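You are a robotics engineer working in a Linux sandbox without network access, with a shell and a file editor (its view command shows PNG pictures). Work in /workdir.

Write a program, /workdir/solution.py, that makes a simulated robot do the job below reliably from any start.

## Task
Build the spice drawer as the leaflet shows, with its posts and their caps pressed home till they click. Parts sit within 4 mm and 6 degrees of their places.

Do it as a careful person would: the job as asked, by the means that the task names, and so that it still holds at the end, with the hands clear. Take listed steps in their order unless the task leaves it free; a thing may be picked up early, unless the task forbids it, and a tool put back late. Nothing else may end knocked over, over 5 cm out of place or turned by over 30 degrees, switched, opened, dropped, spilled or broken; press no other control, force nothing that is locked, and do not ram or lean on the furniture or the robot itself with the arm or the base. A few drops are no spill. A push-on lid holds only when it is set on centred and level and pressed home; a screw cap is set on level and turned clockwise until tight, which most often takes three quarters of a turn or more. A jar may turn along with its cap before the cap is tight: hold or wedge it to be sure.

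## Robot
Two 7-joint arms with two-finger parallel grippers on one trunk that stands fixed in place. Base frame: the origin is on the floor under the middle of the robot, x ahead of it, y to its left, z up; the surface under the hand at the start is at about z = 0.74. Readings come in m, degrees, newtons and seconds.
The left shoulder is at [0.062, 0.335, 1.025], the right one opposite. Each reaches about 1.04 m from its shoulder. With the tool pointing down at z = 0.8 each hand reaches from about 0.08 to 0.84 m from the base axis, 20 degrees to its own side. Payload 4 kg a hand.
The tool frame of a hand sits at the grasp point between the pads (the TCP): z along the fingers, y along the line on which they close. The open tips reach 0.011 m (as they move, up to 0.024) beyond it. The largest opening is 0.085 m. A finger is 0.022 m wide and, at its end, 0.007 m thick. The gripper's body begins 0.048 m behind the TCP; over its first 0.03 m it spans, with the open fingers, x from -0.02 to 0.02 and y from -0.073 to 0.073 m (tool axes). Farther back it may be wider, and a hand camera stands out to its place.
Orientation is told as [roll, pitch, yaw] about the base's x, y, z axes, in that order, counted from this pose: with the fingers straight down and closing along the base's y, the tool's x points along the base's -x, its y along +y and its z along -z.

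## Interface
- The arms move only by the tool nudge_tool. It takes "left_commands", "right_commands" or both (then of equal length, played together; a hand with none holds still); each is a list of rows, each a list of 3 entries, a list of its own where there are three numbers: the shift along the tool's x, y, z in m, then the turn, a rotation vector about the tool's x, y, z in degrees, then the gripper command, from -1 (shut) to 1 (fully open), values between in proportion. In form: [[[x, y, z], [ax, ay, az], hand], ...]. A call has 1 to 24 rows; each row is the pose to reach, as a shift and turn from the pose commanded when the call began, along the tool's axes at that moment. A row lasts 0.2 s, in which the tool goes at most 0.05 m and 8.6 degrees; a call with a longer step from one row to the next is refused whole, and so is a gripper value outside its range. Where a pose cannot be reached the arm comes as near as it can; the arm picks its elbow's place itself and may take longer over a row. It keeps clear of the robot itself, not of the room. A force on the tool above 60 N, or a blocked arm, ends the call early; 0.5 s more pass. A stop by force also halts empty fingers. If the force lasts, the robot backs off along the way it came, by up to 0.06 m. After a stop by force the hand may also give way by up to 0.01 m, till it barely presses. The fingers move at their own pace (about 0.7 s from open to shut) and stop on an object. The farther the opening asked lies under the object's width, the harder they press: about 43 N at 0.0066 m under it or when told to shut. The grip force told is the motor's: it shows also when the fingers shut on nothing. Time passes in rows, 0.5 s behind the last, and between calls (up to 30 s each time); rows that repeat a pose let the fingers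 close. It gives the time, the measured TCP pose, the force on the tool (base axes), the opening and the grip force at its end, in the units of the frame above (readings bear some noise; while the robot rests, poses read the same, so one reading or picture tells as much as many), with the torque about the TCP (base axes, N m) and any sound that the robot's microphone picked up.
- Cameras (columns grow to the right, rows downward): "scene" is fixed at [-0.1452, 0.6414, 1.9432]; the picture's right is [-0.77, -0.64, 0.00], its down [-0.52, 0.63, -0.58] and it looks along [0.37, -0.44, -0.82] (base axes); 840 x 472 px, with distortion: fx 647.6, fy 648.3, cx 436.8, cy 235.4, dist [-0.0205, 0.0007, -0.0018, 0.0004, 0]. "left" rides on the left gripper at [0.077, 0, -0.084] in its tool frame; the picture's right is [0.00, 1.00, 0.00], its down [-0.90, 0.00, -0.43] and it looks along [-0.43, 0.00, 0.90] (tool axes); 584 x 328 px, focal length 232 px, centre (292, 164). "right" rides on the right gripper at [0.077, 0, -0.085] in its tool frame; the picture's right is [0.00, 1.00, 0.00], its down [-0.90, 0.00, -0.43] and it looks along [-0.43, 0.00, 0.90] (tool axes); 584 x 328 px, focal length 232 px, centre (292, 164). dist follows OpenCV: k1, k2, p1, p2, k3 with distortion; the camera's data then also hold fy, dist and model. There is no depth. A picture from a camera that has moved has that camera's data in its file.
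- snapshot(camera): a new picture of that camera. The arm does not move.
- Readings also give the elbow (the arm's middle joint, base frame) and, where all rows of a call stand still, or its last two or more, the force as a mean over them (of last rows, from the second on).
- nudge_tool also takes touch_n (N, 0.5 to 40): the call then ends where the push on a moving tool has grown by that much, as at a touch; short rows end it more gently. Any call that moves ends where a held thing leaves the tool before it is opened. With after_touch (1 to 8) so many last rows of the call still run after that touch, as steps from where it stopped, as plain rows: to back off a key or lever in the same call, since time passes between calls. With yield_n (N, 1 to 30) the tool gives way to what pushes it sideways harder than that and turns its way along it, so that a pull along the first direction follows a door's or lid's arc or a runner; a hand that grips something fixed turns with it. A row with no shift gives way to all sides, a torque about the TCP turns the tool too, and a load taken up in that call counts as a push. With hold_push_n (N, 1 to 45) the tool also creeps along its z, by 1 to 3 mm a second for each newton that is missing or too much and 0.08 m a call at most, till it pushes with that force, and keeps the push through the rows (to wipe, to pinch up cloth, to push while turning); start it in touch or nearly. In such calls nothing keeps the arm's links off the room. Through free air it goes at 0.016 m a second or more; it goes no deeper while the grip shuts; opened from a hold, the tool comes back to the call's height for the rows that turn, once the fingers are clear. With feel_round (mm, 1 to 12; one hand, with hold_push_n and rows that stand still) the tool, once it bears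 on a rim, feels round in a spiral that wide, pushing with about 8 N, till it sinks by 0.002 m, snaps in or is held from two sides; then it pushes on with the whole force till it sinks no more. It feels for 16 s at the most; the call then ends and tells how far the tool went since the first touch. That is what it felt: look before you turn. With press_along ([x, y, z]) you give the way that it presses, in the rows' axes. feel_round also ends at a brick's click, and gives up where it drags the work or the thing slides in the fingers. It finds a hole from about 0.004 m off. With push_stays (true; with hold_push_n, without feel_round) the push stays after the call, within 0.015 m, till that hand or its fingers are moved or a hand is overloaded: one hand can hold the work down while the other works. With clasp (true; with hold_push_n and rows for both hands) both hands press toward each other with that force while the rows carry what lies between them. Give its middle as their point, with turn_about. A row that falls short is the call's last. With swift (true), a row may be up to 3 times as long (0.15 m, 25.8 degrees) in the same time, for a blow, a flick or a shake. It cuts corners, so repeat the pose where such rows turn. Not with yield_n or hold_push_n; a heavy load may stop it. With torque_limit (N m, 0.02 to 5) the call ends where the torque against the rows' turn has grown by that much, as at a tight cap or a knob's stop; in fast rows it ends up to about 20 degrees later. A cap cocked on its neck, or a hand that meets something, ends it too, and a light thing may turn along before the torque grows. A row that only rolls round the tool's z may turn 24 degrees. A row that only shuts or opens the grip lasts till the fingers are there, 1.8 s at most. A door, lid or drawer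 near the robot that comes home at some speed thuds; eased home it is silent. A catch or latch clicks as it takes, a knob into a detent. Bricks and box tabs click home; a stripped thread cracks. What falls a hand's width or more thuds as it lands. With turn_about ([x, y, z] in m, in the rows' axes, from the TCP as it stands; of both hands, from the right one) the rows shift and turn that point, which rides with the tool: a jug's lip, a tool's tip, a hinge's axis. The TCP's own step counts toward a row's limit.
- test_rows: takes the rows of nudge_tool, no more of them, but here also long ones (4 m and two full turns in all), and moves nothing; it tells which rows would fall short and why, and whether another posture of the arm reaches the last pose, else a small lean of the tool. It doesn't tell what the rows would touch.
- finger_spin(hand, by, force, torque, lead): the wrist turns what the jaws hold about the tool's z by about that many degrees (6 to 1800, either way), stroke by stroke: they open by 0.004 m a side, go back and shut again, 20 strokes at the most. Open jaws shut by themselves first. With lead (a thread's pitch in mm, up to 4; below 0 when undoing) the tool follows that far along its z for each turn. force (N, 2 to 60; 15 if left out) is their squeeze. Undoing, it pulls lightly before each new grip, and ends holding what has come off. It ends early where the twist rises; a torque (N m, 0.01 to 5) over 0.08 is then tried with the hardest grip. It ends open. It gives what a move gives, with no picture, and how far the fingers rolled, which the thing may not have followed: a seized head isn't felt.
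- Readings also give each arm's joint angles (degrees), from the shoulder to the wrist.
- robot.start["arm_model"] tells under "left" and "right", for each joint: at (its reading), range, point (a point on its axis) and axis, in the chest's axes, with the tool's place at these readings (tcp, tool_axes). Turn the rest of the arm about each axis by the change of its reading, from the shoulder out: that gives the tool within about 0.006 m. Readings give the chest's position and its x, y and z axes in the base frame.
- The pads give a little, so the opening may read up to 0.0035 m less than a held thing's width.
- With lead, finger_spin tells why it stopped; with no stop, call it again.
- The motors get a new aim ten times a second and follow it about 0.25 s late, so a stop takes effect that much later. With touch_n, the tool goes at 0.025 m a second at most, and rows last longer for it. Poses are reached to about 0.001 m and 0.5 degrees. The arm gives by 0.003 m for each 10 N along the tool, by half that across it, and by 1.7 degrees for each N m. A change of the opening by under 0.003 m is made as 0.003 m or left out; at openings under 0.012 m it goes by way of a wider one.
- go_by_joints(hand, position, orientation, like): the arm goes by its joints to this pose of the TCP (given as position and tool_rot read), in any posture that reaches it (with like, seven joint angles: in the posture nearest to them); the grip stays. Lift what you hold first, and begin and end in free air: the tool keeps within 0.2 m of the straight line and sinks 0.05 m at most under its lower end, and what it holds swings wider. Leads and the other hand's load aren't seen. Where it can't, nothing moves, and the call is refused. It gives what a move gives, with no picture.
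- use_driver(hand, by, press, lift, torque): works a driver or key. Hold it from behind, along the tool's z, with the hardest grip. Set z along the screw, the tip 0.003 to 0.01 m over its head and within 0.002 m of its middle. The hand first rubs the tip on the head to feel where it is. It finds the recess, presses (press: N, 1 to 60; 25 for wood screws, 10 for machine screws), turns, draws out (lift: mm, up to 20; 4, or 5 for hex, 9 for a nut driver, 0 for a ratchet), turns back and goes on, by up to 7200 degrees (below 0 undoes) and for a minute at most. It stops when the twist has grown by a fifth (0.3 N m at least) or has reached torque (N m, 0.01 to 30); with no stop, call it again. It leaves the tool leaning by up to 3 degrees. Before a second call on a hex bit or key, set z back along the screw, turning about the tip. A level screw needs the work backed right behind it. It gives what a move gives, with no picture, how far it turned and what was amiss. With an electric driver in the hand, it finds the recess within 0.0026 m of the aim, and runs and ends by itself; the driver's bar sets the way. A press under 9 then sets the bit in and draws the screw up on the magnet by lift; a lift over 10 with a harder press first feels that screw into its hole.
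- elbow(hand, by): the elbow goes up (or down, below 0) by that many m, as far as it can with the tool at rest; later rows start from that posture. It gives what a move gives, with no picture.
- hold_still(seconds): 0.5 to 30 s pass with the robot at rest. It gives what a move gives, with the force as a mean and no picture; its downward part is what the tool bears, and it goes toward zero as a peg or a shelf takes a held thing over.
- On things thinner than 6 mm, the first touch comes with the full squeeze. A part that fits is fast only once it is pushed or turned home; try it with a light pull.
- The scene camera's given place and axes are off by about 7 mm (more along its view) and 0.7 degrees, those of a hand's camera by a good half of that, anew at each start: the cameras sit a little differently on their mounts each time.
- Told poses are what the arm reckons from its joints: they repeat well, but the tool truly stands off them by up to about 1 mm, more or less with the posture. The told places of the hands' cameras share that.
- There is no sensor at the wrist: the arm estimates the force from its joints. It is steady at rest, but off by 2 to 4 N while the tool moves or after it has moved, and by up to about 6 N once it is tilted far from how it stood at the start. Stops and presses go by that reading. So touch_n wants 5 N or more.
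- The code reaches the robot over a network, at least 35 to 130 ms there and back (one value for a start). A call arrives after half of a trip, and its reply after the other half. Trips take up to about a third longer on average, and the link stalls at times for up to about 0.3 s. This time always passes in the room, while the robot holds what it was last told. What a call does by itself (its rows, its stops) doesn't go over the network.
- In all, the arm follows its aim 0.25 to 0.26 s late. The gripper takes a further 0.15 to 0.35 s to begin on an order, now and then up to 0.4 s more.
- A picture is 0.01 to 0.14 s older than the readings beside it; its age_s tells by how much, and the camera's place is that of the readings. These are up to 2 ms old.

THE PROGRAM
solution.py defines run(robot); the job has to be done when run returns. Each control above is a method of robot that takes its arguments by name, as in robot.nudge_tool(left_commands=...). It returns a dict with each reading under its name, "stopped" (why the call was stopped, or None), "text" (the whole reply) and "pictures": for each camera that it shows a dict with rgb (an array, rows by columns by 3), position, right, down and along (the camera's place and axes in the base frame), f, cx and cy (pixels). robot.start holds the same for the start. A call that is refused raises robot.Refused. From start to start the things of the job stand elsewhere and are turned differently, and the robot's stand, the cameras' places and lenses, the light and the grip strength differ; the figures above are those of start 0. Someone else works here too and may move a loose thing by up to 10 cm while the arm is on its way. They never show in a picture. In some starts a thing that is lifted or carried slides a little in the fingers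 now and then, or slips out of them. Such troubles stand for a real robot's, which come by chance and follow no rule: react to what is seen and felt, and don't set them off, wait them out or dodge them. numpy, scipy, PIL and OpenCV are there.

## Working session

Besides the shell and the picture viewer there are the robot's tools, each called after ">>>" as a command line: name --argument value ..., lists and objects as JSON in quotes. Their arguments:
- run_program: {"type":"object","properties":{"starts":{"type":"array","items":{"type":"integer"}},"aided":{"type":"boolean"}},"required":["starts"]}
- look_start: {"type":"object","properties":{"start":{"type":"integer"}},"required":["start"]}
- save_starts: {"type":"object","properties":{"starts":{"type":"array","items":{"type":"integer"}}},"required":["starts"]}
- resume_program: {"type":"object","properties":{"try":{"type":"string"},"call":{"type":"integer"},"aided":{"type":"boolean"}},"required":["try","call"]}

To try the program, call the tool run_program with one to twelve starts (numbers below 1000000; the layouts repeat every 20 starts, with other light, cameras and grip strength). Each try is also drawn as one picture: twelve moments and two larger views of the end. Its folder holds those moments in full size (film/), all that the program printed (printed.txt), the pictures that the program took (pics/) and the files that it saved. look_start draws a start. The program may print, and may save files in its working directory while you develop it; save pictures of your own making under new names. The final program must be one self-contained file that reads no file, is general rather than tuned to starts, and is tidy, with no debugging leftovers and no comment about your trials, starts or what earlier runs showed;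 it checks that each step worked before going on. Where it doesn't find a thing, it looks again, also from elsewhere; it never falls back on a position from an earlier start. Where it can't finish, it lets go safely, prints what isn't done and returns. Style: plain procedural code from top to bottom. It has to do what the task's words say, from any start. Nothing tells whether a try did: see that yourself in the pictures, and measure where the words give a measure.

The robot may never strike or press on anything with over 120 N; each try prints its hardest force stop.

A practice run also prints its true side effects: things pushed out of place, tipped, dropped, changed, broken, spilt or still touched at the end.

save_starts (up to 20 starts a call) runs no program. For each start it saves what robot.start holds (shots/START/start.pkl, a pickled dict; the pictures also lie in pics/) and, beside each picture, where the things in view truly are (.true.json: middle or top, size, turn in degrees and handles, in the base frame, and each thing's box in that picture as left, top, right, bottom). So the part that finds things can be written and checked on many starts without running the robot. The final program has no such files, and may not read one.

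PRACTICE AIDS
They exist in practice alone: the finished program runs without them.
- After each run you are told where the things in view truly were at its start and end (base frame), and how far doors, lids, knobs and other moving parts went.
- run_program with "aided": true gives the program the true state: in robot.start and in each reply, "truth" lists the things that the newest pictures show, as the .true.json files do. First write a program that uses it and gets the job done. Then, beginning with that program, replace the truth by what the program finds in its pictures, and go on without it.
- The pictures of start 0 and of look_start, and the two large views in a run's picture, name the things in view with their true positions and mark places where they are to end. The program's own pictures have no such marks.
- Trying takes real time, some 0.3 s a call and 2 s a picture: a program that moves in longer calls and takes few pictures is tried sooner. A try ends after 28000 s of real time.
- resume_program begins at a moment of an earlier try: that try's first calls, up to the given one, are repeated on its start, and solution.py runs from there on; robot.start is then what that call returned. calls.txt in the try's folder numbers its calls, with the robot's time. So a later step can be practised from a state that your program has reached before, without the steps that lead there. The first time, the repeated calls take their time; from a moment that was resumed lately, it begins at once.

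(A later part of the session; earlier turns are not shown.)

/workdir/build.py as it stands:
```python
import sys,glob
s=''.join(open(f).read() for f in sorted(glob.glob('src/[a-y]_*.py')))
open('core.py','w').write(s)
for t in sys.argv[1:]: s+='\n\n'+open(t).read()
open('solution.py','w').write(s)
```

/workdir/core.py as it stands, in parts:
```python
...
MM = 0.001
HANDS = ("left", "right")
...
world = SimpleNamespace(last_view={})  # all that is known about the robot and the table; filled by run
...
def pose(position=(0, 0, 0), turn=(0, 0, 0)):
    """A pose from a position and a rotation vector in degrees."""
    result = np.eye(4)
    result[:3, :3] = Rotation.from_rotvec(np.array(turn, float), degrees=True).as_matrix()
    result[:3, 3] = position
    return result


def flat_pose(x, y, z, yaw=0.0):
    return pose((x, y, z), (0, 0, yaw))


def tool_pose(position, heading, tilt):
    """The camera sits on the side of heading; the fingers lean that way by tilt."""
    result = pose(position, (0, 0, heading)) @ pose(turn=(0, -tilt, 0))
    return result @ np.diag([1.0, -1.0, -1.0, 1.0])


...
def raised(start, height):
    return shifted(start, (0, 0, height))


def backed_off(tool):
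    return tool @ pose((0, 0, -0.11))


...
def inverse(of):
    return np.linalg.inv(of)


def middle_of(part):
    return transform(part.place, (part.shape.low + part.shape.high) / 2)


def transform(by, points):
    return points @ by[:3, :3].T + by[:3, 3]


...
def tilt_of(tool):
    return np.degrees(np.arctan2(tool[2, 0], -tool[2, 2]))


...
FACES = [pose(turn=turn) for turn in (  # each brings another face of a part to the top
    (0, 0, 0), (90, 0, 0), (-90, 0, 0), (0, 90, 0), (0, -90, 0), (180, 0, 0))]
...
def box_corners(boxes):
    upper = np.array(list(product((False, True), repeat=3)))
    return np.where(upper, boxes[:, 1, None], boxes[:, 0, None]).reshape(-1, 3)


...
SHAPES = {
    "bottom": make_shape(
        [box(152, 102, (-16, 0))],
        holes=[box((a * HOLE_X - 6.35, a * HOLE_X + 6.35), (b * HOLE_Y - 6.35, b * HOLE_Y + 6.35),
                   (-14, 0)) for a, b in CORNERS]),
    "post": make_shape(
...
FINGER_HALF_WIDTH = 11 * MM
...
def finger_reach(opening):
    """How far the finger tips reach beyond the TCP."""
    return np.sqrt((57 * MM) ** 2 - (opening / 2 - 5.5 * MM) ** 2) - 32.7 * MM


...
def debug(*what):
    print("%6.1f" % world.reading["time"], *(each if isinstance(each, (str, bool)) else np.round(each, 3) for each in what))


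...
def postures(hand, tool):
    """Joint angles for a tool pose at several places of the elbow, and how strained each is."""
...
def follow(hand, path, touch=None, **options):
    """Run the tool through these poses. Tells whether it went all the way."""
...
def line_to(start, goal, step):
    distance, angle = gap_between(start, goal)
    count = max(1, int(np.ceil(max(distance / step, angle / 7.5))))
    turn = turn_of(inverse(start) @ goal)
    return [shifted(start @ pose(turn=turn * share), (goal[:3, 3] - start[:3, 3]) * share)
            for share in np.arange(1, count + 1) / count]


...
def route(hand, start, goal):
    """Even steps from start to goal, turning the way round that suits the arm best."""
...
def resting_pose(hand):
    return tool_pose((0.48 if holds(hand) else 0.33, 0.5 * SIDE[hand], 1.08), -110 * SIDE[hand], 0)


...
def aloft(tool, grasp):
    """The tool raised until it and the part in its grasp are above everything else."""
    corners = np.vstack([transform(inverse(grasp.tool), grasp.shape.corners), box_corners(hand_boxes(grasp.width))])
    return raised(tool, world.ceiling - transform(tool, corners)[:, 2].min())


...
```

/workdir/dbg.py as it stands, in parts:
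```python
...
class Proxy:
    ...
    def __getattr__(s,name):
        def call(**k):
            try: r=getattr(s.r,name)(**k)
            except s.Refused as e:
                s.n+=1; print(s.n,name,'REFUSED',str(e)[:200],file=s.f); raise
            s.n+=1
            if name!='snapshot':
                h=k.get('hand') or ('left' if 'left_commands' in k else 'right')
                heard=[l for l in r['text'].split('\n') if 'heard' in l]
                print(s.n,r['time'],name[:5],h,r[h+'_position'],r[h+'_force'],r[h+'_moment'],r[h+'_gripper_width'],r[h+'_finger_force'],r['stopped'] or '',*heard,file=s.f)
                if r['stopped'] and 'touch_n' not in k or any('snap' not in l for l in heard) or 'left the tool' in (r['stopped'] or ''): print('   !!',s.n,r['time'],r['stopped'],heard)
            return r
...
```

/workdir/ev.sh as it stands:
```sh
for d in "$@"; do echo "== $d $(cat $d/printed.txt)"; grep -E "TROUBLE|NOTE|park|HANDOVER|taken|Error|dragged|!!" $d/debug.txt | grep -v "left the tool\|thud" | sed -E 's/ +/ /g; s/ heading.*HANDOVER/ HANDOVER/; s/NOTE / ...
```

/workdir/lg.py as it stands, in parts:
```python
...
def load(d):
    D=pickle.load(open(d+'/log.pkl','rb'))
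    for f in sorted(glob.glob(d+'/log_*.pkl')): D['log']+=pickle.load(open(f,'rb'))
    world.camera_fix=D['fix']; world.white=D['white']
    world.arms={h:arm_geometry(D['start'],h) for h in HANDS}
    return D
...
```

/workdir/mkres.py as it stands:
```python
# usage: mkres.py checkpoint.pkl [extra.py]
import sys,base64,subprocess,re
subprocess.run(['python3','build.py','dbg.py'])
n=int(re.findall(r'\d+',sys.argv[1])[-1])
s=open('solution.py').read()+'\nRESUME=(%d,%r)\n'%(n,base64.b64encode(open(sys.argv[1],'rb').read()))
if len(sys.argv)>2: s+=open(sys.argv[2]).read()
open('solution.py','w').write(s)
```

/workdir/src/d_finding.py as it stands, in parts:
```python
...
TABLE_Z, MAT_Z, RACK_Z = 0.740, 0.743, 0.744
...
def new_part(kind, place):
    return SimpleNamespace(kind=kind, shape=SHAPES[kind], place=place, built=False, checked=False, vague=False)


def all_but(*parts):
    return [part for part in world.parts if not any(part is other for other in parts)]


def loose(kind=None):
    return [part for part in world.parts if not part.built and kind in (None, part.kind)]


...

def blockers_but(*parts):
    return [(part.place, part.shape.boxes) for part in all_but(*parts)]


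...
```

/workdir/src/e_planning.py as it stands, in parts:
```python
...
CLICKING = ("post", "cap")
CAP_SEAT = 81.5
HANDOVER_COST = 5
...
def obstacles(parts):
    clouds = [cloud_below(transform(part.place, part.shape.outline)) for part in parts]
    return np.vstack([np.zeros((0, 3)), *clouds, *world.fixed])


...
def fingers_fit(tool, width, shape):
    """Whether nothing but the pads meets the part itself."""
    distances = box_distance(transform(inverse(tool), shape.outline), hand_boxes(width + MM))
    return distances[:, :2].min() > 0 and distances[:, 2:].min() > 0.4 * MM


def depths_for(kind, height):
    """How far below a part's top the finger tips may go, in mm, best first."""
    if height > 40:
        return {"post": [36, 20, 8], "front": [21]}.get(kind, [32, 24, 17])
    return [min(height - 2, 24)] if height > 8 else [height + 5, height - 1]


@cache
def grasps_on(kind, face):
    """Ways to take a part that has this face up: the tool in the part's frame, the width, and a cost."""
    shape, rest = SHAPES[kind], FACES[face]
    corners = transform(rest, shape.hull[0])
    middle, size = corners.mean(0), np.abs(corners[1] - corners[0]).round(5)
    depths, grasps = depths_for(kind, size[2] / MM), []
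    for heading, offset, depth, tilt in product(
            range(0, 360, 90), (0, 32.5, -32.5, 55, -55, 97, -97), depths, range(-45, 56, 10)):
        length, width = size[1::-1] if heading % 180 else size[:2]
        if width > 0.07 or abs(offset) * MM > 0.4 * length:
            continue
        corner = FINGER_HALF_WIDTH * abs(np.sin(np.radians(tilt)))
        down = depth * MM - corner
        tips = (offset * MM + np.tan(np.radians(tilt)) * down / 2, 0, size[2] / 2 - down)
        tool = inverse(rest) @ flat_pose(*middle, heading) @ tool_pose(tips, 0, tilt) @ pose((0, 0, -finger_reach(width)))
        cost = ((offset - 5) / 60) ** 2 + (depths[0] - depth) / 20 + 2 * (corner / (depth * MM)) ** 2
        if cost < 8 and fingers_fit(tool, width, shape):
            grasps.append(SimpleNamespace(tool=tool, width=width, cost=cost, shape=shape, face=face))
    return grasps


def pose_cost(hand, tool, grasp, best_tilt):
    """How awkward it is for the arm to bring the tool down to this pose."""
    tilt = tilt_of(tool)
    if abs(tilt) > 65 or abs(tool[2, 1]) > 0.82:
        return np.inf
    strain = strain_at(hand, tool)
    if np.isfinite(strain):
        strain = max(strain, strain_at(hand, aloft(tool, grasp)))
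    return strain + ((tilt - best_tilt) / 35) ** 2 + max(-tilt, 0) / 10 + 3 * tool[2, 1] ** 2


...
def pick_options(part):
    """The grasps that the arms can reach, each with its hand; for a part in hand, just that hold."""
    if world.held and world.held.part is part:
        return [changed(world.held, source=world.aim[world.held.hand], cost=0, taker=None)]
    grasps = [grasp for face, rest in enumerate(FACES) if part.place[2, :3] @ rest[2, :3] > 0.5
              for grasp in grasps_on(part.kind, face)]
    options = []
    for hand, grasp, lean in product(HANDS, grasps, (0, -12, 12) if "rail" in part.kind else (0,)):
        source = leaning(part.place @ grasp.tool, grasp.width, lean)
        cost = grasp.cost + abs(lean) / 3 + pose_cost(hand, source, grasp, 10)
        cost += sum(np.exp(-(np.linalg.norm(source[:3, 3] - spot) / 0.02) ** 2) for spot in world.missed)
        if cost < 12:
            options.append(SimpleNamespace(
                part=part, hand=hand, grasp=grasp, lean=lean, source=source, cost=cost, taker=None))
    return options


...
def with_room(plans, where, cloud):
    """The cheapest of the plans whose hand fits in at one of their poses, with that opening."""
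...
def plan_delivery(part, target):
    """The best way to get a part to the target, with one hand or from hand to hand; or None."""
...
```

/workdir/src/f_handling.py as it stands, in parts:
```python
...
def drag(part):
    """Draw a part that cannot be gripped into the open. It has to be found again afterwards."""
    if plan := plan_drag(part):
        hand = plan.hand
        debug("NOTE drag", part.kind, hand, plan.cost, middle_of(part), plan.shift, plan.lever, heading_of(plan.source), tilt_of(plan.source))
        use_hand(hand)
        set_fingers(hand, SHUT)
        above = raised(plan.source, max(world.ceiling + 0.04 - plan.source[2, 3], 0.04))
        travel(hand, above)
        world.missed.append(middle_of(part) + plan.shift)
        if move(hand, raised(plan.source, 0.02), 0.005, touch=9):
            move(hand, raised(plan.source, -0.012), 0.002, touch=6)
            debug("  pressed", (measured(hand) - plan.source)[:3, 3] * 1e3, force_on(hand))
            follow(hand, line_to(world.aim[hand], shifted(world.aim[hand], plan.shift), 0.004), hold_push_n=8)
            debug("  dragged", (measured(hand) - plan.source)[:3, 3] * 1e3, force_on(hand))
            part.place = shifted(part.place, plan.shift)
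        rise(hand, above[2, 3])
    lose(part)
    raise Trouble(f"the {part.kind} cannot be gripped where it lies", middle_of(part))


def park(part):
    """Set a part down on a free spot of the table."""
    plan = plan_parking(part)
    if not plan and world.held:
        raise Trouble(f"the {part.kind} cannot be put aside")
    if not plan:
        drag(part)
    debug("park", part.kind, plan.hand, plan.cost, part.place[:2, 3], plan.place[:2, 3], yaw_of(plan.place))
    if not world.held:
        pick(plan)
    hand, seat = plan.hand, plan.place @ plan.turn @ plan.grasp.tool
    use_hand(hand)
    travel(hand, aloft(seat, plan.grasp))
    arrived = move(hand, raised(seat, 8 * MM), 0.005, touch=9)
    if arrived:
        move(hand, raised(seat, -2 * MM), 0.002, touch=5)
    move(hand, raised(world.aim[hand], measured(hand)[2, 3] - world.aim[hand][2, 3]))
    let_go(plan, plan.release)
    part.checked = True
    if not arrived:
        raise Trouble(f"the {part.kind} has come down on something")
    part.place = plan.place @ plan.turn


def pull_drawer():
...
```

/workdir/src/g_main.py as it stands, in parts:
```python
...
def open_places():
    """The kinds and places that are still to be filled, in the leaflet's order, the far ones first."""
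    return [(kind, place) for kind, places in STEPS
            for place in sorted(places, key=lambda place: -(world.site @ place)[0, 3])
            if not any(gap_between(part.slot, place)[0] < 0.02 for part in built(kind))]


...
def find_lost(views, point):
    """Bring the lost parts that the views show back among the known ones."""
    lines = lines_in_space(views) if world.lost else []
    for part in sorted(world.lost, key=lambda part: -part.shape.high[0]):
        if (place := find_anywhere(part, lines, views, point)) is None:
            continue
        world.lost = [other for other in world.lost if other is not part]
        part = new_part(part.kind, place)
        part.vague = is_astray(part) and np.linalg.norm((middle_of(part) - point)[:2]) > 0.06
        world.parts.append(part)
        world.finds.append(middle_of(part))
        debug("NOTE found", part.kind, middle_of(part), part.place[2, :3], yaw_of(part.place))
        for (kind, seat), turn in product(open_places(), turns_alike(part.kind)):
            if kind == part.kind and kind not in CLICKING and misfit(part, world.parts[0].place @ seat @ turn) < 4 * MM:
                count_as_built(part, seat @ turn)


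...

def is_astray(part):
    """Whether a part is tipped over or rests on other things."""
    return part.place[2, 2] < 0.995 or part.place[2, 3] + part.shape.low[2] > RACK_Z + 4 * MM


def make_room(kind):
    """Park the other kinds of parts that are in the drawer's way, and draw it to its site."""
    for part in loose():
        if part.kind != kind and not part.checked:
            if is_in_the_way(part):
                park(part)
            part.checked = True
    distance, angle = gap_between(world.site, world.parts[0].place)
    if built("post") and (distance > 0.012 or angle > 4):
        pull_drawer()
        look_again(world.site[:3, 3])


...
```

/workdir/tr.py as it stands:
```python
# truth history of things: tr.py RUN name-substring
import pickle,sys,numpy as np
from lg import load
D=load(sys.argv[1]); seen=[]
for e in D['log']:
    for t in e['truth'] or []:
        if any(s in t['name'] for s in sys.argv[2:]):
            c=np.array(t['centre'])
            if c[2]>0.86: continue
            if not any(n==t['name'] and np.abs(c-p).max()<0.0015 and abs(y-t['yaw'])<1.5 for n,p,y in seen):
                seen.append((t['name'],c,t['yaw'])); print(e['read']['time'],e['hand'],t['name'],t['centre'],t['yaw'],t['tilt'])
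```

View /workdir/o.png

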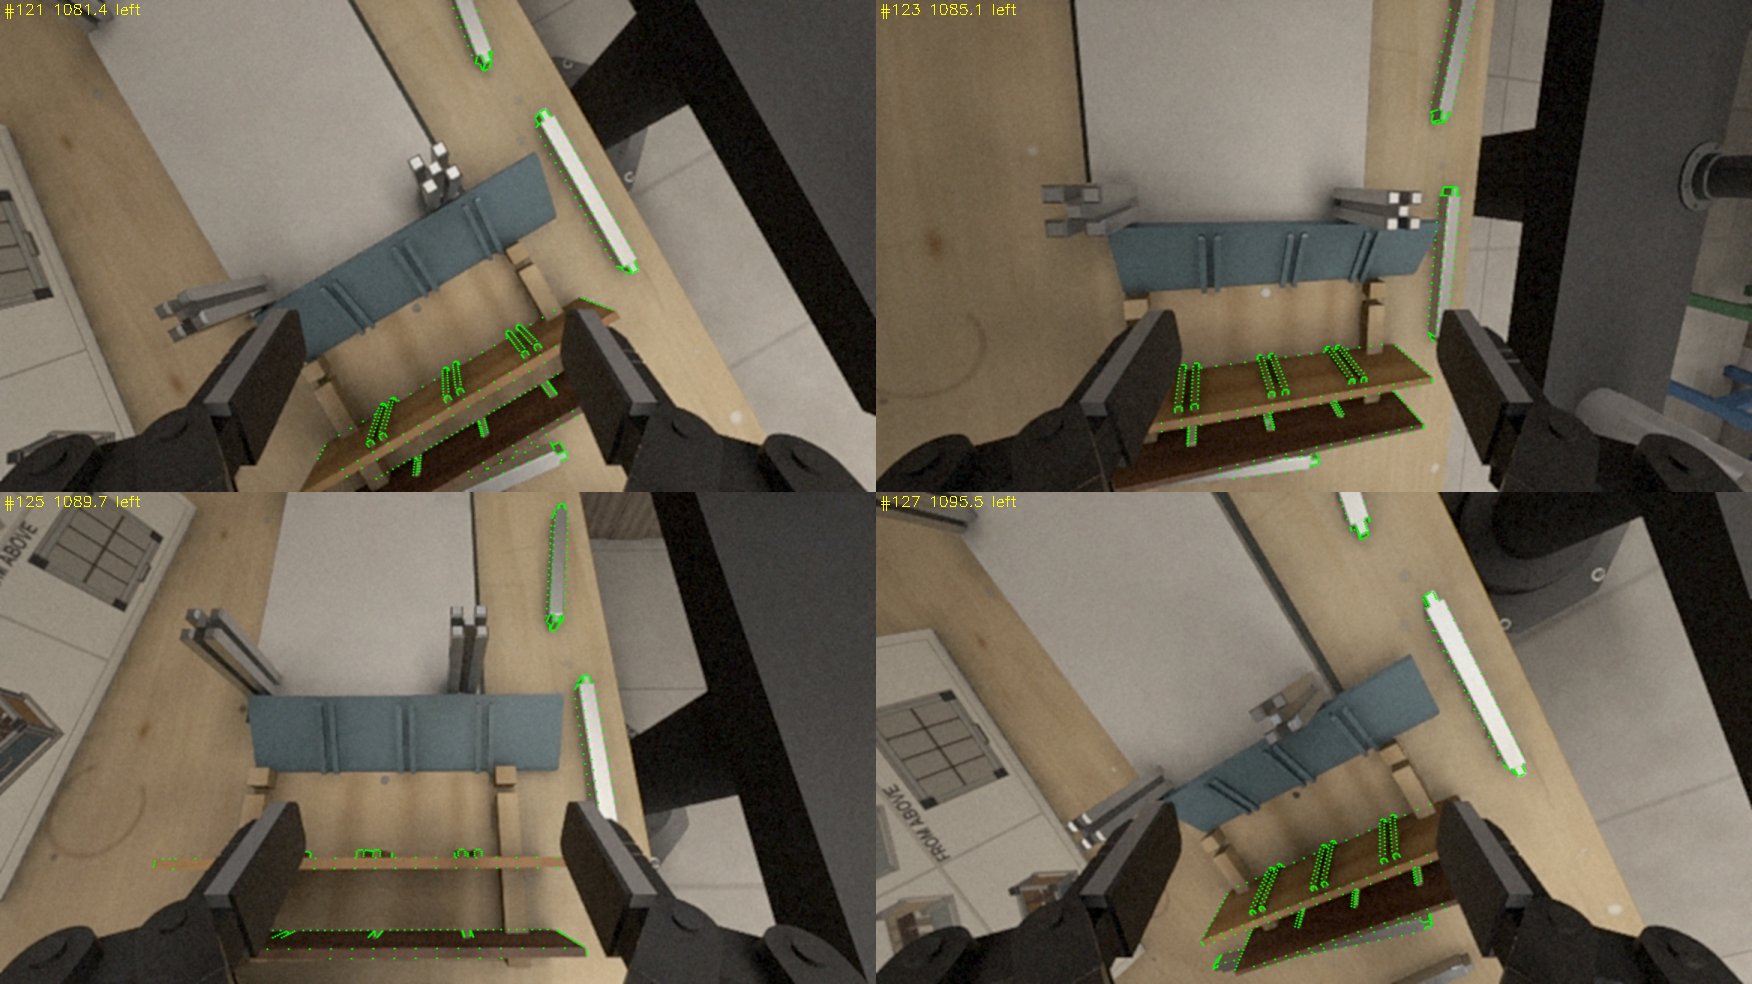

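```bash
cd /workdir && export OMP_NUM_THREADS=1 OPENBLAS_NUM_THREADS=1 && grep -E "pressed" runs/023_start207/debug.txt | head -3; awk '$2>770 && $2<782' runs/023_start207/replies.txt | cut -c1-220; python3 tr.py runs/023_start207 "front" | tail -5; ls runs/023_start207 | grep ck_ | tr '\n' ' '; grep CK runs/023_start207/debug.txt | sed -n 5,7p
```

```text
 705.4   pressed [-0.36  0.01 12.22] [-2.8  3.7  7.6]
 777.2   pressed [-0.16  0.32 11.51] [-1.6  1.2  4.6]
 847.8   pressed [-0.24 -0.26 12.7 ] [-2.7  2.8  2.3]
372 770.4 go_by left [0.4315, 0.0794, 0.9104] [-0.2, 0.3, 2.2] [0.19, -0.05, 0.17] 0.0 37.9 
373 775.2 nudge left [0.4312, 0.0787, 0.806] [-0.8, 2.3, 3.6] [-0.21, 0.12, 0.14] 0.0 39.1 
374 777.2 nudge left [0.431, 0.0794, 0.7975] [-1.6, 1.2, 4.6] [0.08, -0.1, 0.16] 0.0 40.0 stopped in row 7 (left hand): the force on the tool changed by as much as was asked; the commanded pose now lies on the row's line
375 779.2 nudge left [0.4077, 0.079, 0.7922] [-0.9, 3.0, 1.7] [-0.15, -0.02, 0.07] 0.0 38.4 
376 781.0 nudge left [0.4067, 0.0791, 0.9051] [-1.1, 2.8, 1.2] [-0.17, -0.11, 0.09] 0.0 38.8 
26.9 right drawer front [0.515, 0.118, 0.777] 0.0 0
655.0 left drawer front [0.511, 0.074, 0.753] 0.0 58
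725.9 left drawer front [0.496, 0.074, 0.753] 0.0 58
ck_0126.pkl ck_0171.pkl ck_0215.pkl ck_0257.pkl ck_0300.pkl ck_0343.pkl ck_0370.pkl ck_0397.pkl ck_0424.pkl ck_0451.pkl ck_0478.pkl ck_0505.pkl CK 300 590.5
CK 343 668.1
CK 370 739.3
```

```bash
cd /workdir && export OMP_NUM_THREADS=1 OPENBLAS_NUM_THREADS=1 && python3 - <<'E'
def sub(f,a,b,n=1):
    s=open(f).read(); assert s.count(a)>=1,(f,a); open(f,'w').write(s.replace(a,b,n))
s=open('src/e_planning.py').read(); a=s.index('@cache\ndef grasps_on'); b=s.index('def pose_cost')
s=s[:a]+'''@cache
def grasps_on(kind, face, skew=0):
    """Ways to take a part that has this face up, or a panel that slopes by skew, across its edges.

    Each tells the tool in the part's frame, the width between the pads, and a cost.
    """
    shape, rest = SHAPES[kind], pose(turn=(skew, 0, 0)) @ FACES[face]
    corners = transform(rest, box_corners(shape.hull[:1]))
    middle, size = corners.mean(0), np.ptp(corners, axis=0).round(5)
    slope = shape.hull[0, 1, 2] * abs(np.sin(np.radians(skew)))
    depths, grasps = depths_for(kind, (size[2] - slope) / MM), []
    for heading, offset, depth, tilt in product(
            range(0, 360, 90), (0, 32.5, -32.5, 55, -55, 97, -97), depths, range(-45, 56, 10)):
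        length, width = size[1::-1] if heading % 180 else size[:2]
        if width > 0.07 or abs(offset) * MM > 0.4 * length:
            continue
        corner = FINGER_HALF_WIDTH * abs(np.sin(np.radians(tilt)))
        down = slope + depth * MM - corner
        tips = (offset * MM + np.tan(np.radians(tilt)) * down / 2, 0, size[2] / 2 - down)
        tool = flat_pose(*middle, heading) @ tool_pose(tips, 0, tilt) @ pose((0, 0, -finger_reach(width)))
        tool = inverse(rest) @ tool
        cost = ((offset - 5) / 60) ** 2 + (depths[0] - depth) / 20 + 2 * (corner / (depth * MM)) ** 2 + abs(skew) / 12
        if cost < 8 and fingers_fit(tool, width, shape):
            grasps.append(SimpleNamespace(tool=tool, width=width, cost=cost, shape=shape, face=face))
    return grasps


def grasps_for(part):
    """The grasps on the faces of a part that point upward."""
    grasps = []
    for face, rest in enumerate(FACES):
        up = rest[:3, :3] @ part.place[2, :3]
        if up[2] > 0.5:
            grasps += grasps_on(part.kind, face)
            slope = np.degrees(np.arctan2(up[1], up[2]))
            if face in (1, 2) and part.kind in PANELS:
                grasps += [grasp for skew in (-30, -20, -10, 10, 20, 30) if abs(skew - slope) < 18
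                           for grasp in grasps_on(part.kind, face, skew)]
    return grasps


'''+s[b:]
open('src/e_planning.py','w').write(s)
sub('src/e_planning.py','''    grasps = [grasp for face, rest in enumerate(FACES) if part.place[2, :3] @ rest[2, :3] > 0.5
              for grasp in grasps_on(part.kind, face)]
    options = []
    for hand, grasp, lean in product(HANDS, grasps, ''','''    options = []
    for hand, grasp, lean in product(HANDS, grasps_for(part), ''')
sub('src/e_planning.py','CAP_SEAT = 81.5','PANELS = ("front", "back", "side", "short divider", "long divider")\nCAP_SEAT = 81.5')
sub('src/g_main.py','''        part = new_part(part.kind, place)
''','''        sunk = TABLE_Z - transform(place, part.shape.corners)[:, 2].min()
        part = new_part(part.kind, raised(place, np.clip(sunk, 0, 2 * MM)))
''')
sub('src/f_handling.py','''            follow(hand, line_to(world.aim[hand], shifted''','''            follow(hand, [world.aim[hand]] * 15, hold_push_n=8)
            follow(hand, line_to(world.aim[hand], shifted''')
sub('src/f_handling.py','''    part.place = plan.place @ plan.turn
''','''    part.place = plan.place @ plan.turn
    part.vague = is_astray(part)
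''')
s=open('src/g_main.py').read(); a=s.index('def is_astray'); b=s.index('def make_room'); f=s[a:b]; open('src/g_main.py','w').write(s[:a]+s[b:])
sub('src/d_finding.py','def blockers_but',f+'def blockers_but')
E
cat > ck.py <<'E'
# offline planning from a checkpoint
from lg import *
import zlib
def restore(f):
    vars(world).update(pickle.loads(zlib.decompress(open(f,'rb').read())))
    for p in world.parts: p.shape=SHAPES[p.kind]
    world.reading={'time':0,'left_gripper_width':.085,'right_gripper_width':.085}
def tell(plan):
    if not plan: return print('NONE')
    print(plan.hand,'cost %.1f face %d w %.0f open %.0f tilt %.0f roll %.2f'%(plan.cost,plan.grasp.face,plan.grasp.width*1e3,plan.opening*1e3,tilt_of(plan.source),plan.source[2,1]),plan.grasp.tool[:3,3]*1e3,'HAND' if plan.taker else '')
if __name__=='__main__':
  for f in sys.argv[1:]:
    restore(f); kind,place=open_places()[0]
    for part in filter(is_astray,loose()):
        t=time.time(); o=pick_options(part); print(part.kind,middle_of(part),part.place[2,:3],'low %.4f'%transform(part.place,part.shape.corners)[:,2].min(),len(o),len(with_room(o,'source',obstacles(all_but(part)))),end=' ')
        if part.kind==kind: tell(plan_delivery(part,world.parts[0].place@place))
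        print('%.1fs'%(time.time()-t))
E
python3 build.py dbg.py; python3 lint.py; python3 ck.py runs/023_start207/ck_0343.pkl runs/023_start207/ck_0370.pkl runs/020_start69/ck_07{13,42,70}.pkl runs/021_start69/ck_0635.pkl
```

```text
undefined set()
unused {'run'}
front [0.51 0.07 0.75] [0.   0.85 0.53] low 0.7392 715 22 right cost 8.0 face 1 w 64 open 80 tilt 5 roll 0.20 [32.1   5.2  34.89] HAND
4.4s
front [0.5  0.07 0.75] [0.   0.85 0.53] low 0.7393 725 26 right cost 8.1 face 1 w 64 open 80 tilt 5 roll 0.21 [32.1   5.2  34.89] HAND
3.3s
short divider [ 0.7  -0.19  0.76] [0.   0.83 0.55] low 0.7397 444 0 NONE
1.4s
short divider [ 0.74 -0.19  0.76] [0.   0.83 0.55] low 0.7399 365 1 right cost 14.5 face 1 w 53 open 58 tilt 5 roll 0.06 [32.1   4.82 31.78] HAND
3.6s
short divider [ 0.75 -0.18  0.76] [-0.04  0.9   0.44] low 0.7398 425 6 right cost 10.2 face 1 w 56 open 72 tilt 13 roll 0.11 [52.69  9.9  32.6 ] HAND
6.2s
short divider [ 0.66 -0.19  0.76] [0.   0.84 0.55] low 0.7402 523 0 NONE
0.8s
```

```bash
cd /workdir && python3 mkres.py runs/023_start207/ck_0343.pkl inj.py && echo "SEED=5; NDROP=6" >> solution.py
```

```text
(no output)
```

>>> resume_program --try "023_start207" --call 343 --aided true

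```text
start 207: the program ran to its end; ended at 6000 s after 2269 calls; force stops 0; side effects: none; picture: runs/024_start207/film.png
truly, at the start (base frame, m): drawer bottom middle [0.535, -0.1, 0.751], turned -90.0 degrees; drawer front middle [0.515, 0.118, 0.777], turned 0.0 degrees; drawer back middle [0.515, 0.178, 0.777], turned -180.0 degrees; drawer side middle [0.595, -0.315, 0.777], turned 0.0 degrees; long rail middle [0.594, 0.273, 0.747], turned -6.0 degrees; short rail middle [0.342, -0.119, 0.747], turned -99.0 degrees; drawer side middle [0.595, -0.36, 0.777], turned 0.0 degrees; long rail middle [0.58, 0.373, 0.747], turned 10.0 degrees; short rail middle [0.396, -0.169, 0.747], turned -85.0 degrees; short divider middle [0.595, -0.405, 0.773], turned 0.0 degrees; short divider middle [0.595, -0.45, 0.773], turned 0.0 degrees; short divider middle [0.555, -0.541, 0.769], turned 3.0 degrees; long divider middle [0.515, 0.23, 0.773], turned 0.0 degrees; corner post middle [0.455, -0.32, 0.796], turned -90.0 degrees; corner post middle [0.455, -0.38, 0.796], turned -90.0 degrees; corner post middle [0.455, -0.44, 0.796], turned -90.0 degrees
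truly, at the end (base frame, m): drawer bottom middle [0.538, -0.103, 0.751], turned -90.0 degrees; drawer front middle [0.445, -0.104, 0.792], turned -90.0 degrees; drawer back middle [0.622, -0.104, 0.792], turned 90.0 degrees; drawer side middle [0.539, -0.239, 0.792], turned 0.0 degrees; long rail middle [0.453, -0.104, 0.832], turned -90.0 degrees; short rail middle [0.538, 0.033, 0.832], turned -180.0 degrees; drawer side middle [0.537, 0.033, 0.792], turned 0.0 degrees; long rail middle [0.624, -0.103, 0.832], turned -90.0 degrees; short divider middle [0.538, -0.168, 0.788], turned 0.0 degrees; short divider middle [0.538, -0.103, 0.788], turned 0.0 degrees; short divider middle [0.538, -0.038, 0.788], turned 0.0 degrees; long divider middle [0.539, -0.103, 0.788], turned 90.0 degrees; corner post middle [0.625, -0.239, 0.799], turned -90.0 degrees; corner post middle [0.452, 0.032, 0.799], turned -90.0 degrees; corner post middle [0.624, 0.033, 0.799], turned -90.0 degrees; corner post middle [0.453, -0.24, 0.799], turned -90.0 degrees
FAILED RuntimeError('the front cannot be gripped where it lies') 14
```

```bash
cd /workdir && sh ev.sh runs/024_start207; head -22 runs/024_start207/debug.txt | cut -c1-150
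```

```text
== runs/024_start207 FAILED RuntimeError('the front cannot be gripped where it lies') 14
 669.3 BUILD front right 8.022 [0.51 0.11] to [ 0.45 -0.1 ] HANDOVER
 703.9 TROUBLE the fingers have missed the front [0.55 0.08 0.78]
 743.6 found front [0.51 0.07 0.75] [-0. 0.85 0.53] 0.005
 743.6 BUILD front left 8.534 [0.51 0.1 ] to [ 0.45 -0.1 ] HANDOVER
 785.8 TROUBLE the fingers have missed the front [0.48 0.07 0.79]
 818.3 found front [0.51 0.07 0.75] [0. 0.85 0.53] -0.007
 818.3 BUILD front right 8.979 [0.51 0.1 ] to [ 0.45 -0.1 ] HANDOVER
 867.7 TROUBLE the fingers have missed the front [0.55 0.08 0.78]
 908.5 found front [0.52 0.06 0.77] [-0. 0.55 0.83] 0.469
1668.7 INJECT cap [ 0.39 -0.52 0.9 ]
1672.4 TROUBLE the cap has slipped out [ 0.39 -0.52 0.88]
1709.9 found cap [ 0.41 -0.52 0.75] [ 0.01 0.01 -1. ] 110.849
1709.9 BUILD cap right 5.523 [ 0.41 -0.52] to [0.62 0.04] HANDOVER
1780.1 taken 31.2 [-3.7 2.4 3.6] [ 0.1 -4.2 3. ]
1812.9 TROUBLE a place is out of reach [0.62 0.04 0.9 ]
1862.9 park cap left 0.579 [0.48 0.5 ] [0.49 0.46] 0.0
2975.0 TROUBLE no front can be brought to its place [ 0.54 -0.1 0.76]
3034.8 found side [ 0.54 -0.01 0.82] [-0.01 -1. 0.03] 0.088
3034.8 found side [ 0.54 -0.19 0.82] [-0. 1. 0.03] -0.016
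3089.2 found front [ 0.43 -0.1 0.81] [ 0. -0.14 0.99] -89.973
3128.5 gone 0.305 0.659
3179.0 TROUBLE no front can be brought to its place [ 0.54 -0.1 0.76]
3239.1 found front [ 0.47 -0.1 0.8 ] [-0.02 -0.35 0.94] 90.605
3239.1 found side [ 0.54 -0.01 0.82] [ 0. -1. 0.04] -0.122
3289.4 found side [ 0.54 -0.2 0.82] [0.01 0.93 0.36] -0.069
3368.5 found side [ 0.53 -0.06 0.82] [-0. -0.99 0.13] -0.116
3368.5 park side right 11.771 [ 0.54 -0.17] [ 0.46 -0.58] 0.0
3420.6 TROUBLE the fingers have missed the side [ 0.56 -0.19 0.84]
3457.5 gone 0.12 0.204
3457.5 found side [ 0.53 -0.1 0.82] [-0.02 0.99 0.13] -0.912
3509.4 found side [ 0.54 -0.04 0.82] [ 0. -1. 0.07] -1.784
4437.6 found side [ 0.54 -0.03 0.83] [-0. -0.94 0.35] -1.616
4437.6 park side left 11.809 [ 0.54 -0.06] [0.66 0.46] 0.0
4496.4 TROUBLE the fingers have missed the side [ 0.57 -0.04 0.84]
4593.9 found front [ 0.43 -0.1 0.77] [ 0. -0.12 0.99] -89.779
4905.1 found side [ 0.63 -0.06 0.81] [-0. 0.17 0.99] 90.32
5581.1 found side [ 0.58 -0.05 0.84] [-0. 1. -0.01] 90.372
5581.1 park side left 12.895 [ 0.55 -0.05] [0.38 0.46] 90.0
5644.5 TROUBLE the fingers have missed the side [0.58 0. 0.85]
5807.0 found side [ 0.64 -0.05 0.81] [-0. -0.13 0.99] 90.354
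5885.6 found side [ 0.58 -0.15 0.83] [-0.01 0.99 0.11] 90.391
5954.1 TROUBLE the front cannot be gripped where it lies [ 0.42 -0.1 0.77]
 raise RuntimeError(reason)
RuntimeError: the front cannot be gripped where it lies
CK 344 669.3
 669.3 BUILD front right 8.022 [0.51 0.11] to [ 0.45 -0.1 ] heading 0.015 tilt 5.0 [32.1   5.2  34.89] 0.08 HANDOVER
 690.9   confirm front 0.681 204 [-0.74 -0.41 -0.  ]
 692.5   confirm front 0.682 497 [ 0.14  0.3  -0.  ]
 696.6   confirm front 0.673 746 [-0.03 -0.14 -0.  ]
 703.9   gripped 37.2 [  4.92  -0.53 -16.8 ] [1.2  0.4  0.61] [-0.5 -2.5 21.8]
 703.9 TROUBLE the fingers have missed the front [0.55 0.08 0.78]
 743.6   drawer left 0.64 3898 [-0.07 -0.04  0.  ] [ 0.   -0.   -0.02]
 743.6   candidate front 0.324 0.659 [0.51 0.08 0.76] [-0.    0.85  0.53]
 743.6   candidate front 0.323 0.658 [0.51 0.08 0.76] [-0.    0.85  0.53]
 743.6   candidate front 0.324 0.66 [0.51 0.08 0.76] [-0.    0.85  0.53]
 743.6   candidate front 0.253 0.562 [0.51 0.08 0.76] [-0.    0.88  0.48]
 743.6 NOTE found front [0.51 0.07 0.75] [-0.    0.85  0.53] 0.005
 743.6   confirm back 0.744 1626 [-0.23  0.04  0.  ]
 743.6   confirm long divider 0.742 837 [-0.36  0.03 -0.  ]
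 743.6   confirm front 0.648 1975 [ 0.13 -0.07 -0.  ]
CK 383 743.6
 743.6 BUILD front left 8.534 [0.51 0.1 ] to [ 0.45 -0.1 ] heading -179.922 tilt 5.042 [-32.1    5.2   34.89] 0.08 HANDOVER
 772.0   confirm front 0.765 196 [ 0.03 -0.13 -0.  ]
 773.7   confirm front 0.726 486 [-0.21  0.27 -0.  ]
 777.9   confirm front 0.702 761 [-0.01  0.22 -0.  ]
 785.8   gripped 36.1 [ -0.47 -10.88 -19.46] [-1.32 -1.42 -0.27] [-6.6 -1.5 39.6]
```

```bash
cd /workdir && awk '$1>1770 && $1<1900' runs/024_start207/debug.txt | cut -c1-140 | grep -v "candidate\|confirm" | head -50; awk '$2>1780 && $2<1816' runs/024_start207/replies.txt | cut -c1-200
```

```text
1772.0   hold 0.611 108 [-4.3   0.65 -3.5 ] [-0.04 -0.33 -0.02]
1780.1   taken 31.2 [-3.7  2.4  3.6] [ 0.1 -4.2  3. ]
1812.9 TROUBLE a place is out of reach [0.62 0.04 0.9 ]
1862.9   drawer right 0.609 5043 [ 0.28 -0.16  0.  ] [ 0. -0. -0.]
1862.9   placed back 0.674 264 [0.34 0.03 0.95] [-0.   -0.    0.28]
1862.9   placed long divider 0.565 370 [ 1.25 -1.03  0.25] [ 0.  -0.   0.1]
1862.9   placed side 0.919 86 [1.9  0.17 4.63] [-0.    0.    0.19]
1862.9   placed long rail 0.802 303 [-0.73 -0.17  0.28] [ 0.  0. -0.]
1862.9   placed short rail 0.858 394 [ 0.16 -0.23  0.48] [-0.    0.   -0.27]
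1862.9   placed short divider 0.697 489 [0.53 0.64 0.45] [-0.    0.   -0.05]
1862.9 park cap left 0.579 [0.48 0.5 ] [0.49 0.46] 0.0
1038 1780.1 nudge left [0.5554, 0.0232, 1.0011] [-3.7, 2.4, 3.6] [0.63, -0.08, 0.72] 0.0312 49.9 
1039 1781.2 nudge right [0.5483, -0.0193, 0.9982] [-0.5, -3.9, 3.0] [-0.2, -0.09, -0.13] 0.0469 0.0 
1040 1783.4 nudge right [0.5385, -0.1292, 0.9962] [0.4, -0.3, 1.4] [0.13, -0.28, -0.02] 0.0469 0.0 
1041 1785.3 go_by right [0.4968, -0.2032, 1.0134] [1.4, -0.9, 2.9] [-0.12, 0.01, 0.11] 0.0469 0.1 
1042 1787.9 go_by right [0.455, -0.2774, 1.0298] [1.5, -0.7, 0.2] [0.24, -0.05, -0.05] 0.0469 0.0 
1043 1800.6 go_by right [0.4135, -0.3515, 1.046] [0.6, -1.7, -1.8] [0.11, -0.1, 0.15] 0.0469 0.1 
1044 1802.8 go_by right [0.3715, -0.4256, 1.063] [1.6, -1.0, -0.3] [0.12, 0.32, 0.05] 0.0469 0.0 
1045 1804.9 go_by right [0.3299, -0.5002, 1.0802] [1.2, 0.2, -0.6] [-0.11, 0.33, 0.07] 0.0469 0.0 
1046 1807.9 go_by left [0.5789, 0.0278, 0.9666] [-3.8, 3.6, 2.4] [0.25, -0.38, 0.4] 0.0312 50.0 
1049 1812.9 nudge left [0.6204, 0.0359, 0.8989] [-1.7, 3.4, 2.4] [-0.18, 0.04, 0.04] 0.0308 49.9 
```

```bash
cd /workdir && grep -h REFUSED runs/024_start207/replies.txt | cut -c1-260 | head -5; grep -c REFUSED runs/02[134]*/replies.txt runs/019*/replies.txt | tr '\n' ' '; grep -nE "^ *104[6-9]" runs/024_start207/calls.txt | cut -c1-330; grep "BUILD cap" runs/024_start207/debug.txt | cut -c1-170;  awk '$1>1862 && $1<2976' runs/024_start207/debug.txt | grep -E "placed (side|front|back)" | cut -c1-100
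```

```text
1032 go_by_joints REFUSED it found no way there; nothing moved
1047 go_by_joints REFUSED it found no way there; nothing moved
1048 go_by_joints REFUSED it found no way there; nothing moved
runs/021_start69/replies.txt:5 runs/023_start207/replies.txt:0 runs/024_start207/replies.txt:3 runs/019_start63/replies.txt:0 runs/019_start64/replies.txt:0 runs/019_start66/replies.txt:0 runs/019_start67/replies.txt:0 runs/019_start68/replies.txt:0 runs/019_start69/replies.txt:0 runs/019_start71/replies.txt:0 runs/019_start72/replies.txt:0 1046:1046 1812.9 s nudge_tool
1047:1047 1829.0 s go_by_joints
1048:1048 1831.0 s go_by_joints
1049:1049 1833.1 s go_by_joints
1646.9 BUILD cap right 0.519 [ 0.38 -0.54] to [0.62 0.04] heading -98.949 tilt 5.0 [ 1.56 -0.   26.31] 0.047 
1709.9 BUILD cap right 5.523 [ 0.41 -0.52] to [0.62 0.04] heading 20.76 tilt 5.826 [  0.    -1.56 -12.31] 0.047 HANDOVER
1862.9   placed back 0.674 264 [0.34 0.03 0.95] [-0.   -0.    0.28]
1862.9   placed side 0.919 86 [1.9  0.17 4.63] [-0.    0.    0.19]
1927.5   placed back 0.586 604 [-0.01 -0.36  0.04] [-0.   -0.    0.09]
1973.1   placed back 0.606 566 [0.41 0.07 1.21] [-0.   -0.   -0.07]
1973.1   placed front 0.339 522 [-0.52  0.6   1.52] [0.   0.   0.05]
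2054.6   placed back 0.672 253 [0.58 0.25 1.28] [-0.   -0.    0.14]
2090.0   placed front 0.91 221 [-1.56  0.04  3.29] [0.   0.   0.15]
2204.1   placed back 0.638 869 [0.38 0.02 1.14] [-0.    0.    0.18]
2204.1   placed side 0.897 78 [-0.42  0.75  4.18] [0.   0.   0.05]
2204.1   placed front 0.389 767 [0.18 0.46 1.87] [ 0.   -0.    0.06]
2306.2   placed back 0.723 321 [-0.07  0.22  1.5 ] [-0.    0.    0.23]
2359.6   placed front 0.874 261 [ 2.84 -0.78  4.95] [0.   0.   0.07]
```

```bash
cd /workdir && export OMP_NUM_THREADS=1 OPENBLAS_NUM_THREADS=1 && sed -i "s/s.n+=1; print(s.n,name,'REFUSED',str(e)\[:200\],file=s.f); raise/print(s.n,name,'REFUSED',str(e)[:200],k.get('hand'),np.round(k.get('position',0),3),np.round(k.get('like',0)),file=s.f); raise/; s/r\[h+'_finger_force'\],r\['stopped'\]/r[h+'_finger_force'],np.int32(r[h+'_joint angles']),r['stopped']/" dbg.py && grep -c "joint angles" dbg.py && cat > t38.py <<'E'
from ck import *
D=load('runs/024_start207')
for e in D['log']:
    r=e['read']
    if 1750<r['time']<1845: print(r['time'],e['hand'],r['left_position'],r['left_joint angles'],r['right_joint angles'])
import re
cks=[l.split() for l in open('runs/024_start207/debug.txt') if l.startswith('CK')]
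n=[int(c[1]) for c in cks if 1700<float(c[2])<1715][0]
restore('runs/024_start207/ck_%04d.pkl'%n); kind,place=open_places()[0]; part=[p for p in loose() if is_astray(p)][0]
plan=plan_delivery(part,world.parts[0].place@place); tell(plan)
for who in plan,plan.taker:
    h=who.hand; m=plan.meeting@who.grasp.tool
    seq=[aloft(plan.source,plan.grasp),m,backed_off(m),resting_pose(h)] if who is plan else [resting_pose(h),backed_off(m),m,aloft(who.goal,who.grasp)]
    for a,b in zip(seq,seq[1:]):
        print(h,'--')
        for s in route(h,a,b):
            j,st=postures(h,s); print('  ',s[:3,3],j[st.argmin()].round(),'%.1f'%st.min(),s[:3,2],s[:3,0])
E
python3 t38.py
```

```text
1
1772.0 left [0.5694, 0.1265, 1.0124] [-23.4, 57.5, -24.5, 79.9, -57.9, 85.0, -38.8] [-15.5, 56.0, -24.3, 102.8, -85.4, 71.0, -103.9]
1772.0 right [0.5694, 0.1265, 1.0124] [-23.4, 57.5, -24.5, 79.9, -57.9, 85.0, -38.8] [-15.5, 56.0, -24.3, 102.8, -85.4, 71.0, -103.9]
1843.7 right [0.4801, 0.5001, 1.0805] [-54.8, 28.5, -55.6, 74.8, 23.2, 88.4, 112.1] [12.8, 63.0, -31.6, 28.8, 3.0, 92.9, 91.6]
right cost 5.5 face 5 w 31 open 47 tilt 6 roll -0.01 [  0.    -1.56 -12.31] HAND
right --
   [ 0.45 -0.39  0.92] [-22.  35. -34.  92.  26.  80. -43.] 0.0 [-0.31 -0.17 -0.94] [ 0.88 -0.42 -0.21]
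   [ 0.48 -0.27  0.95] [ 11.  56.  24.  56. -23. 117. -60.] inf [-0.7   0.15 -0.7 ] [ 0.19 -0.9  -0.39]
   [ 0.51 -0.14  0.97] [ -22.   66.  -45.   61.  -21.   98. -130.] 0.2 [-0.57  0.74 -0.35] [-0.64 -0.67 -0.37]
   [ 0.55 -0.02  1.  ] [ -16.   55.  -24.  104.  -86.   71. -104.] 0.0 [0.09 1.   0.02] [-0.98  0.09 -0.17]
right --
   [ 0.54 -0.13  1.  ] [ -29.   56.  -24.  103.  -73.   77. -108.] 0.0 [0.09 1.   0.02] [-0.98  0.09 -0.17]
right --
   [ 0.5  -0.2   1.01] [-59.  41. -48. 126. -76.  47. -97.] 0.1 [ 0.41  0.87 -0.26] [-0.88  0.31 -0.36]
   [ 0.45 -0.28  1.03] [ -95.   17.  -76.  136.  -75.   36. -111.] 0.8 [ 0.63  0.57 -0.54] [-0.78  0.45 -0.43]
   [ 0.41 -0.35  1.05] [-124.   29. -129.  130.   22.   31.  131.] 0.3 [ 0.6   0.19 -0.78] [-0.71  0.59 -0.39]
   [ 0.37 -0.43  1.06] [-129.   22. -130.  116.   22.   60.  120.] 0.0 [ 0.33 -0.04 -0.94] [-0.59  0.77 -0.24]
   [ 0.33 -0.5   1.08] [-104.   26. -103.   99.   25.   87.  109.] 0.1 [ 0.  0. -1.] [-0.34  0.94 -0.  ]
left --
   [0.38 0.43 1.07] [-106.   20. -121.  112.   33.   72.  122.] 0.1 [ 0.22  0.19 -0.96] [-0.79 -0.54 -0.29]
   [0.43 0.35 1.05] [-112.   23. -134.  126.   44.   47.  137.] 0.1 [ 0.55  0.06 -0.84] [-0.84  0.03 -0.55]
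   [0.47 0.28 1.04] [ -88.   43. -115.  134.   73.   28.  145.] 0.9 [ 0.67 -0.37 -0.64] [-0.49  0.43 -0.76]
   [0.52 0.2  1.03] [-50.  30. -40. 120. -72.  49. -35.] 0.0 [ 0.41 -0.82 -0.4 ] [-0.04  0.42 -0.91]
   [0.57 0.13 1.01] [-23.  57. -24.  80. -58.  86. -39.] 0.0 [-0.16 -0.98 -0.12] [ 0.19  0.09 -0.98]
left --
   [0.55 0.02 1.  ] [-13.  56. -24.  86. -66.  75. -34.] 0.0 [-0.16 -0.98 -0.12] [ 0.19  0.09 -0.98]
left --
   [0.58 0.02 0.97] [ -2.  31. -19. 110. -86.  31. -45.] 0.1 [ 0.36 -0.72 -0.59] [-0.13  0.59 -0.8 ]
   [0.6  0.03 0.93] [ -4.  44. -59.  90.  58.  50. 144.] 0.1 [ 0.37 -0.2  -0.91] [-0.73  0.54 -0.41]
   [0.62 0.04 0.9 ] [ 16.  59. -34.  44.  26.  87. 141.] 0.0 [-0.09 -0.   -1.  ] [-1.   -0.    0.09]
```

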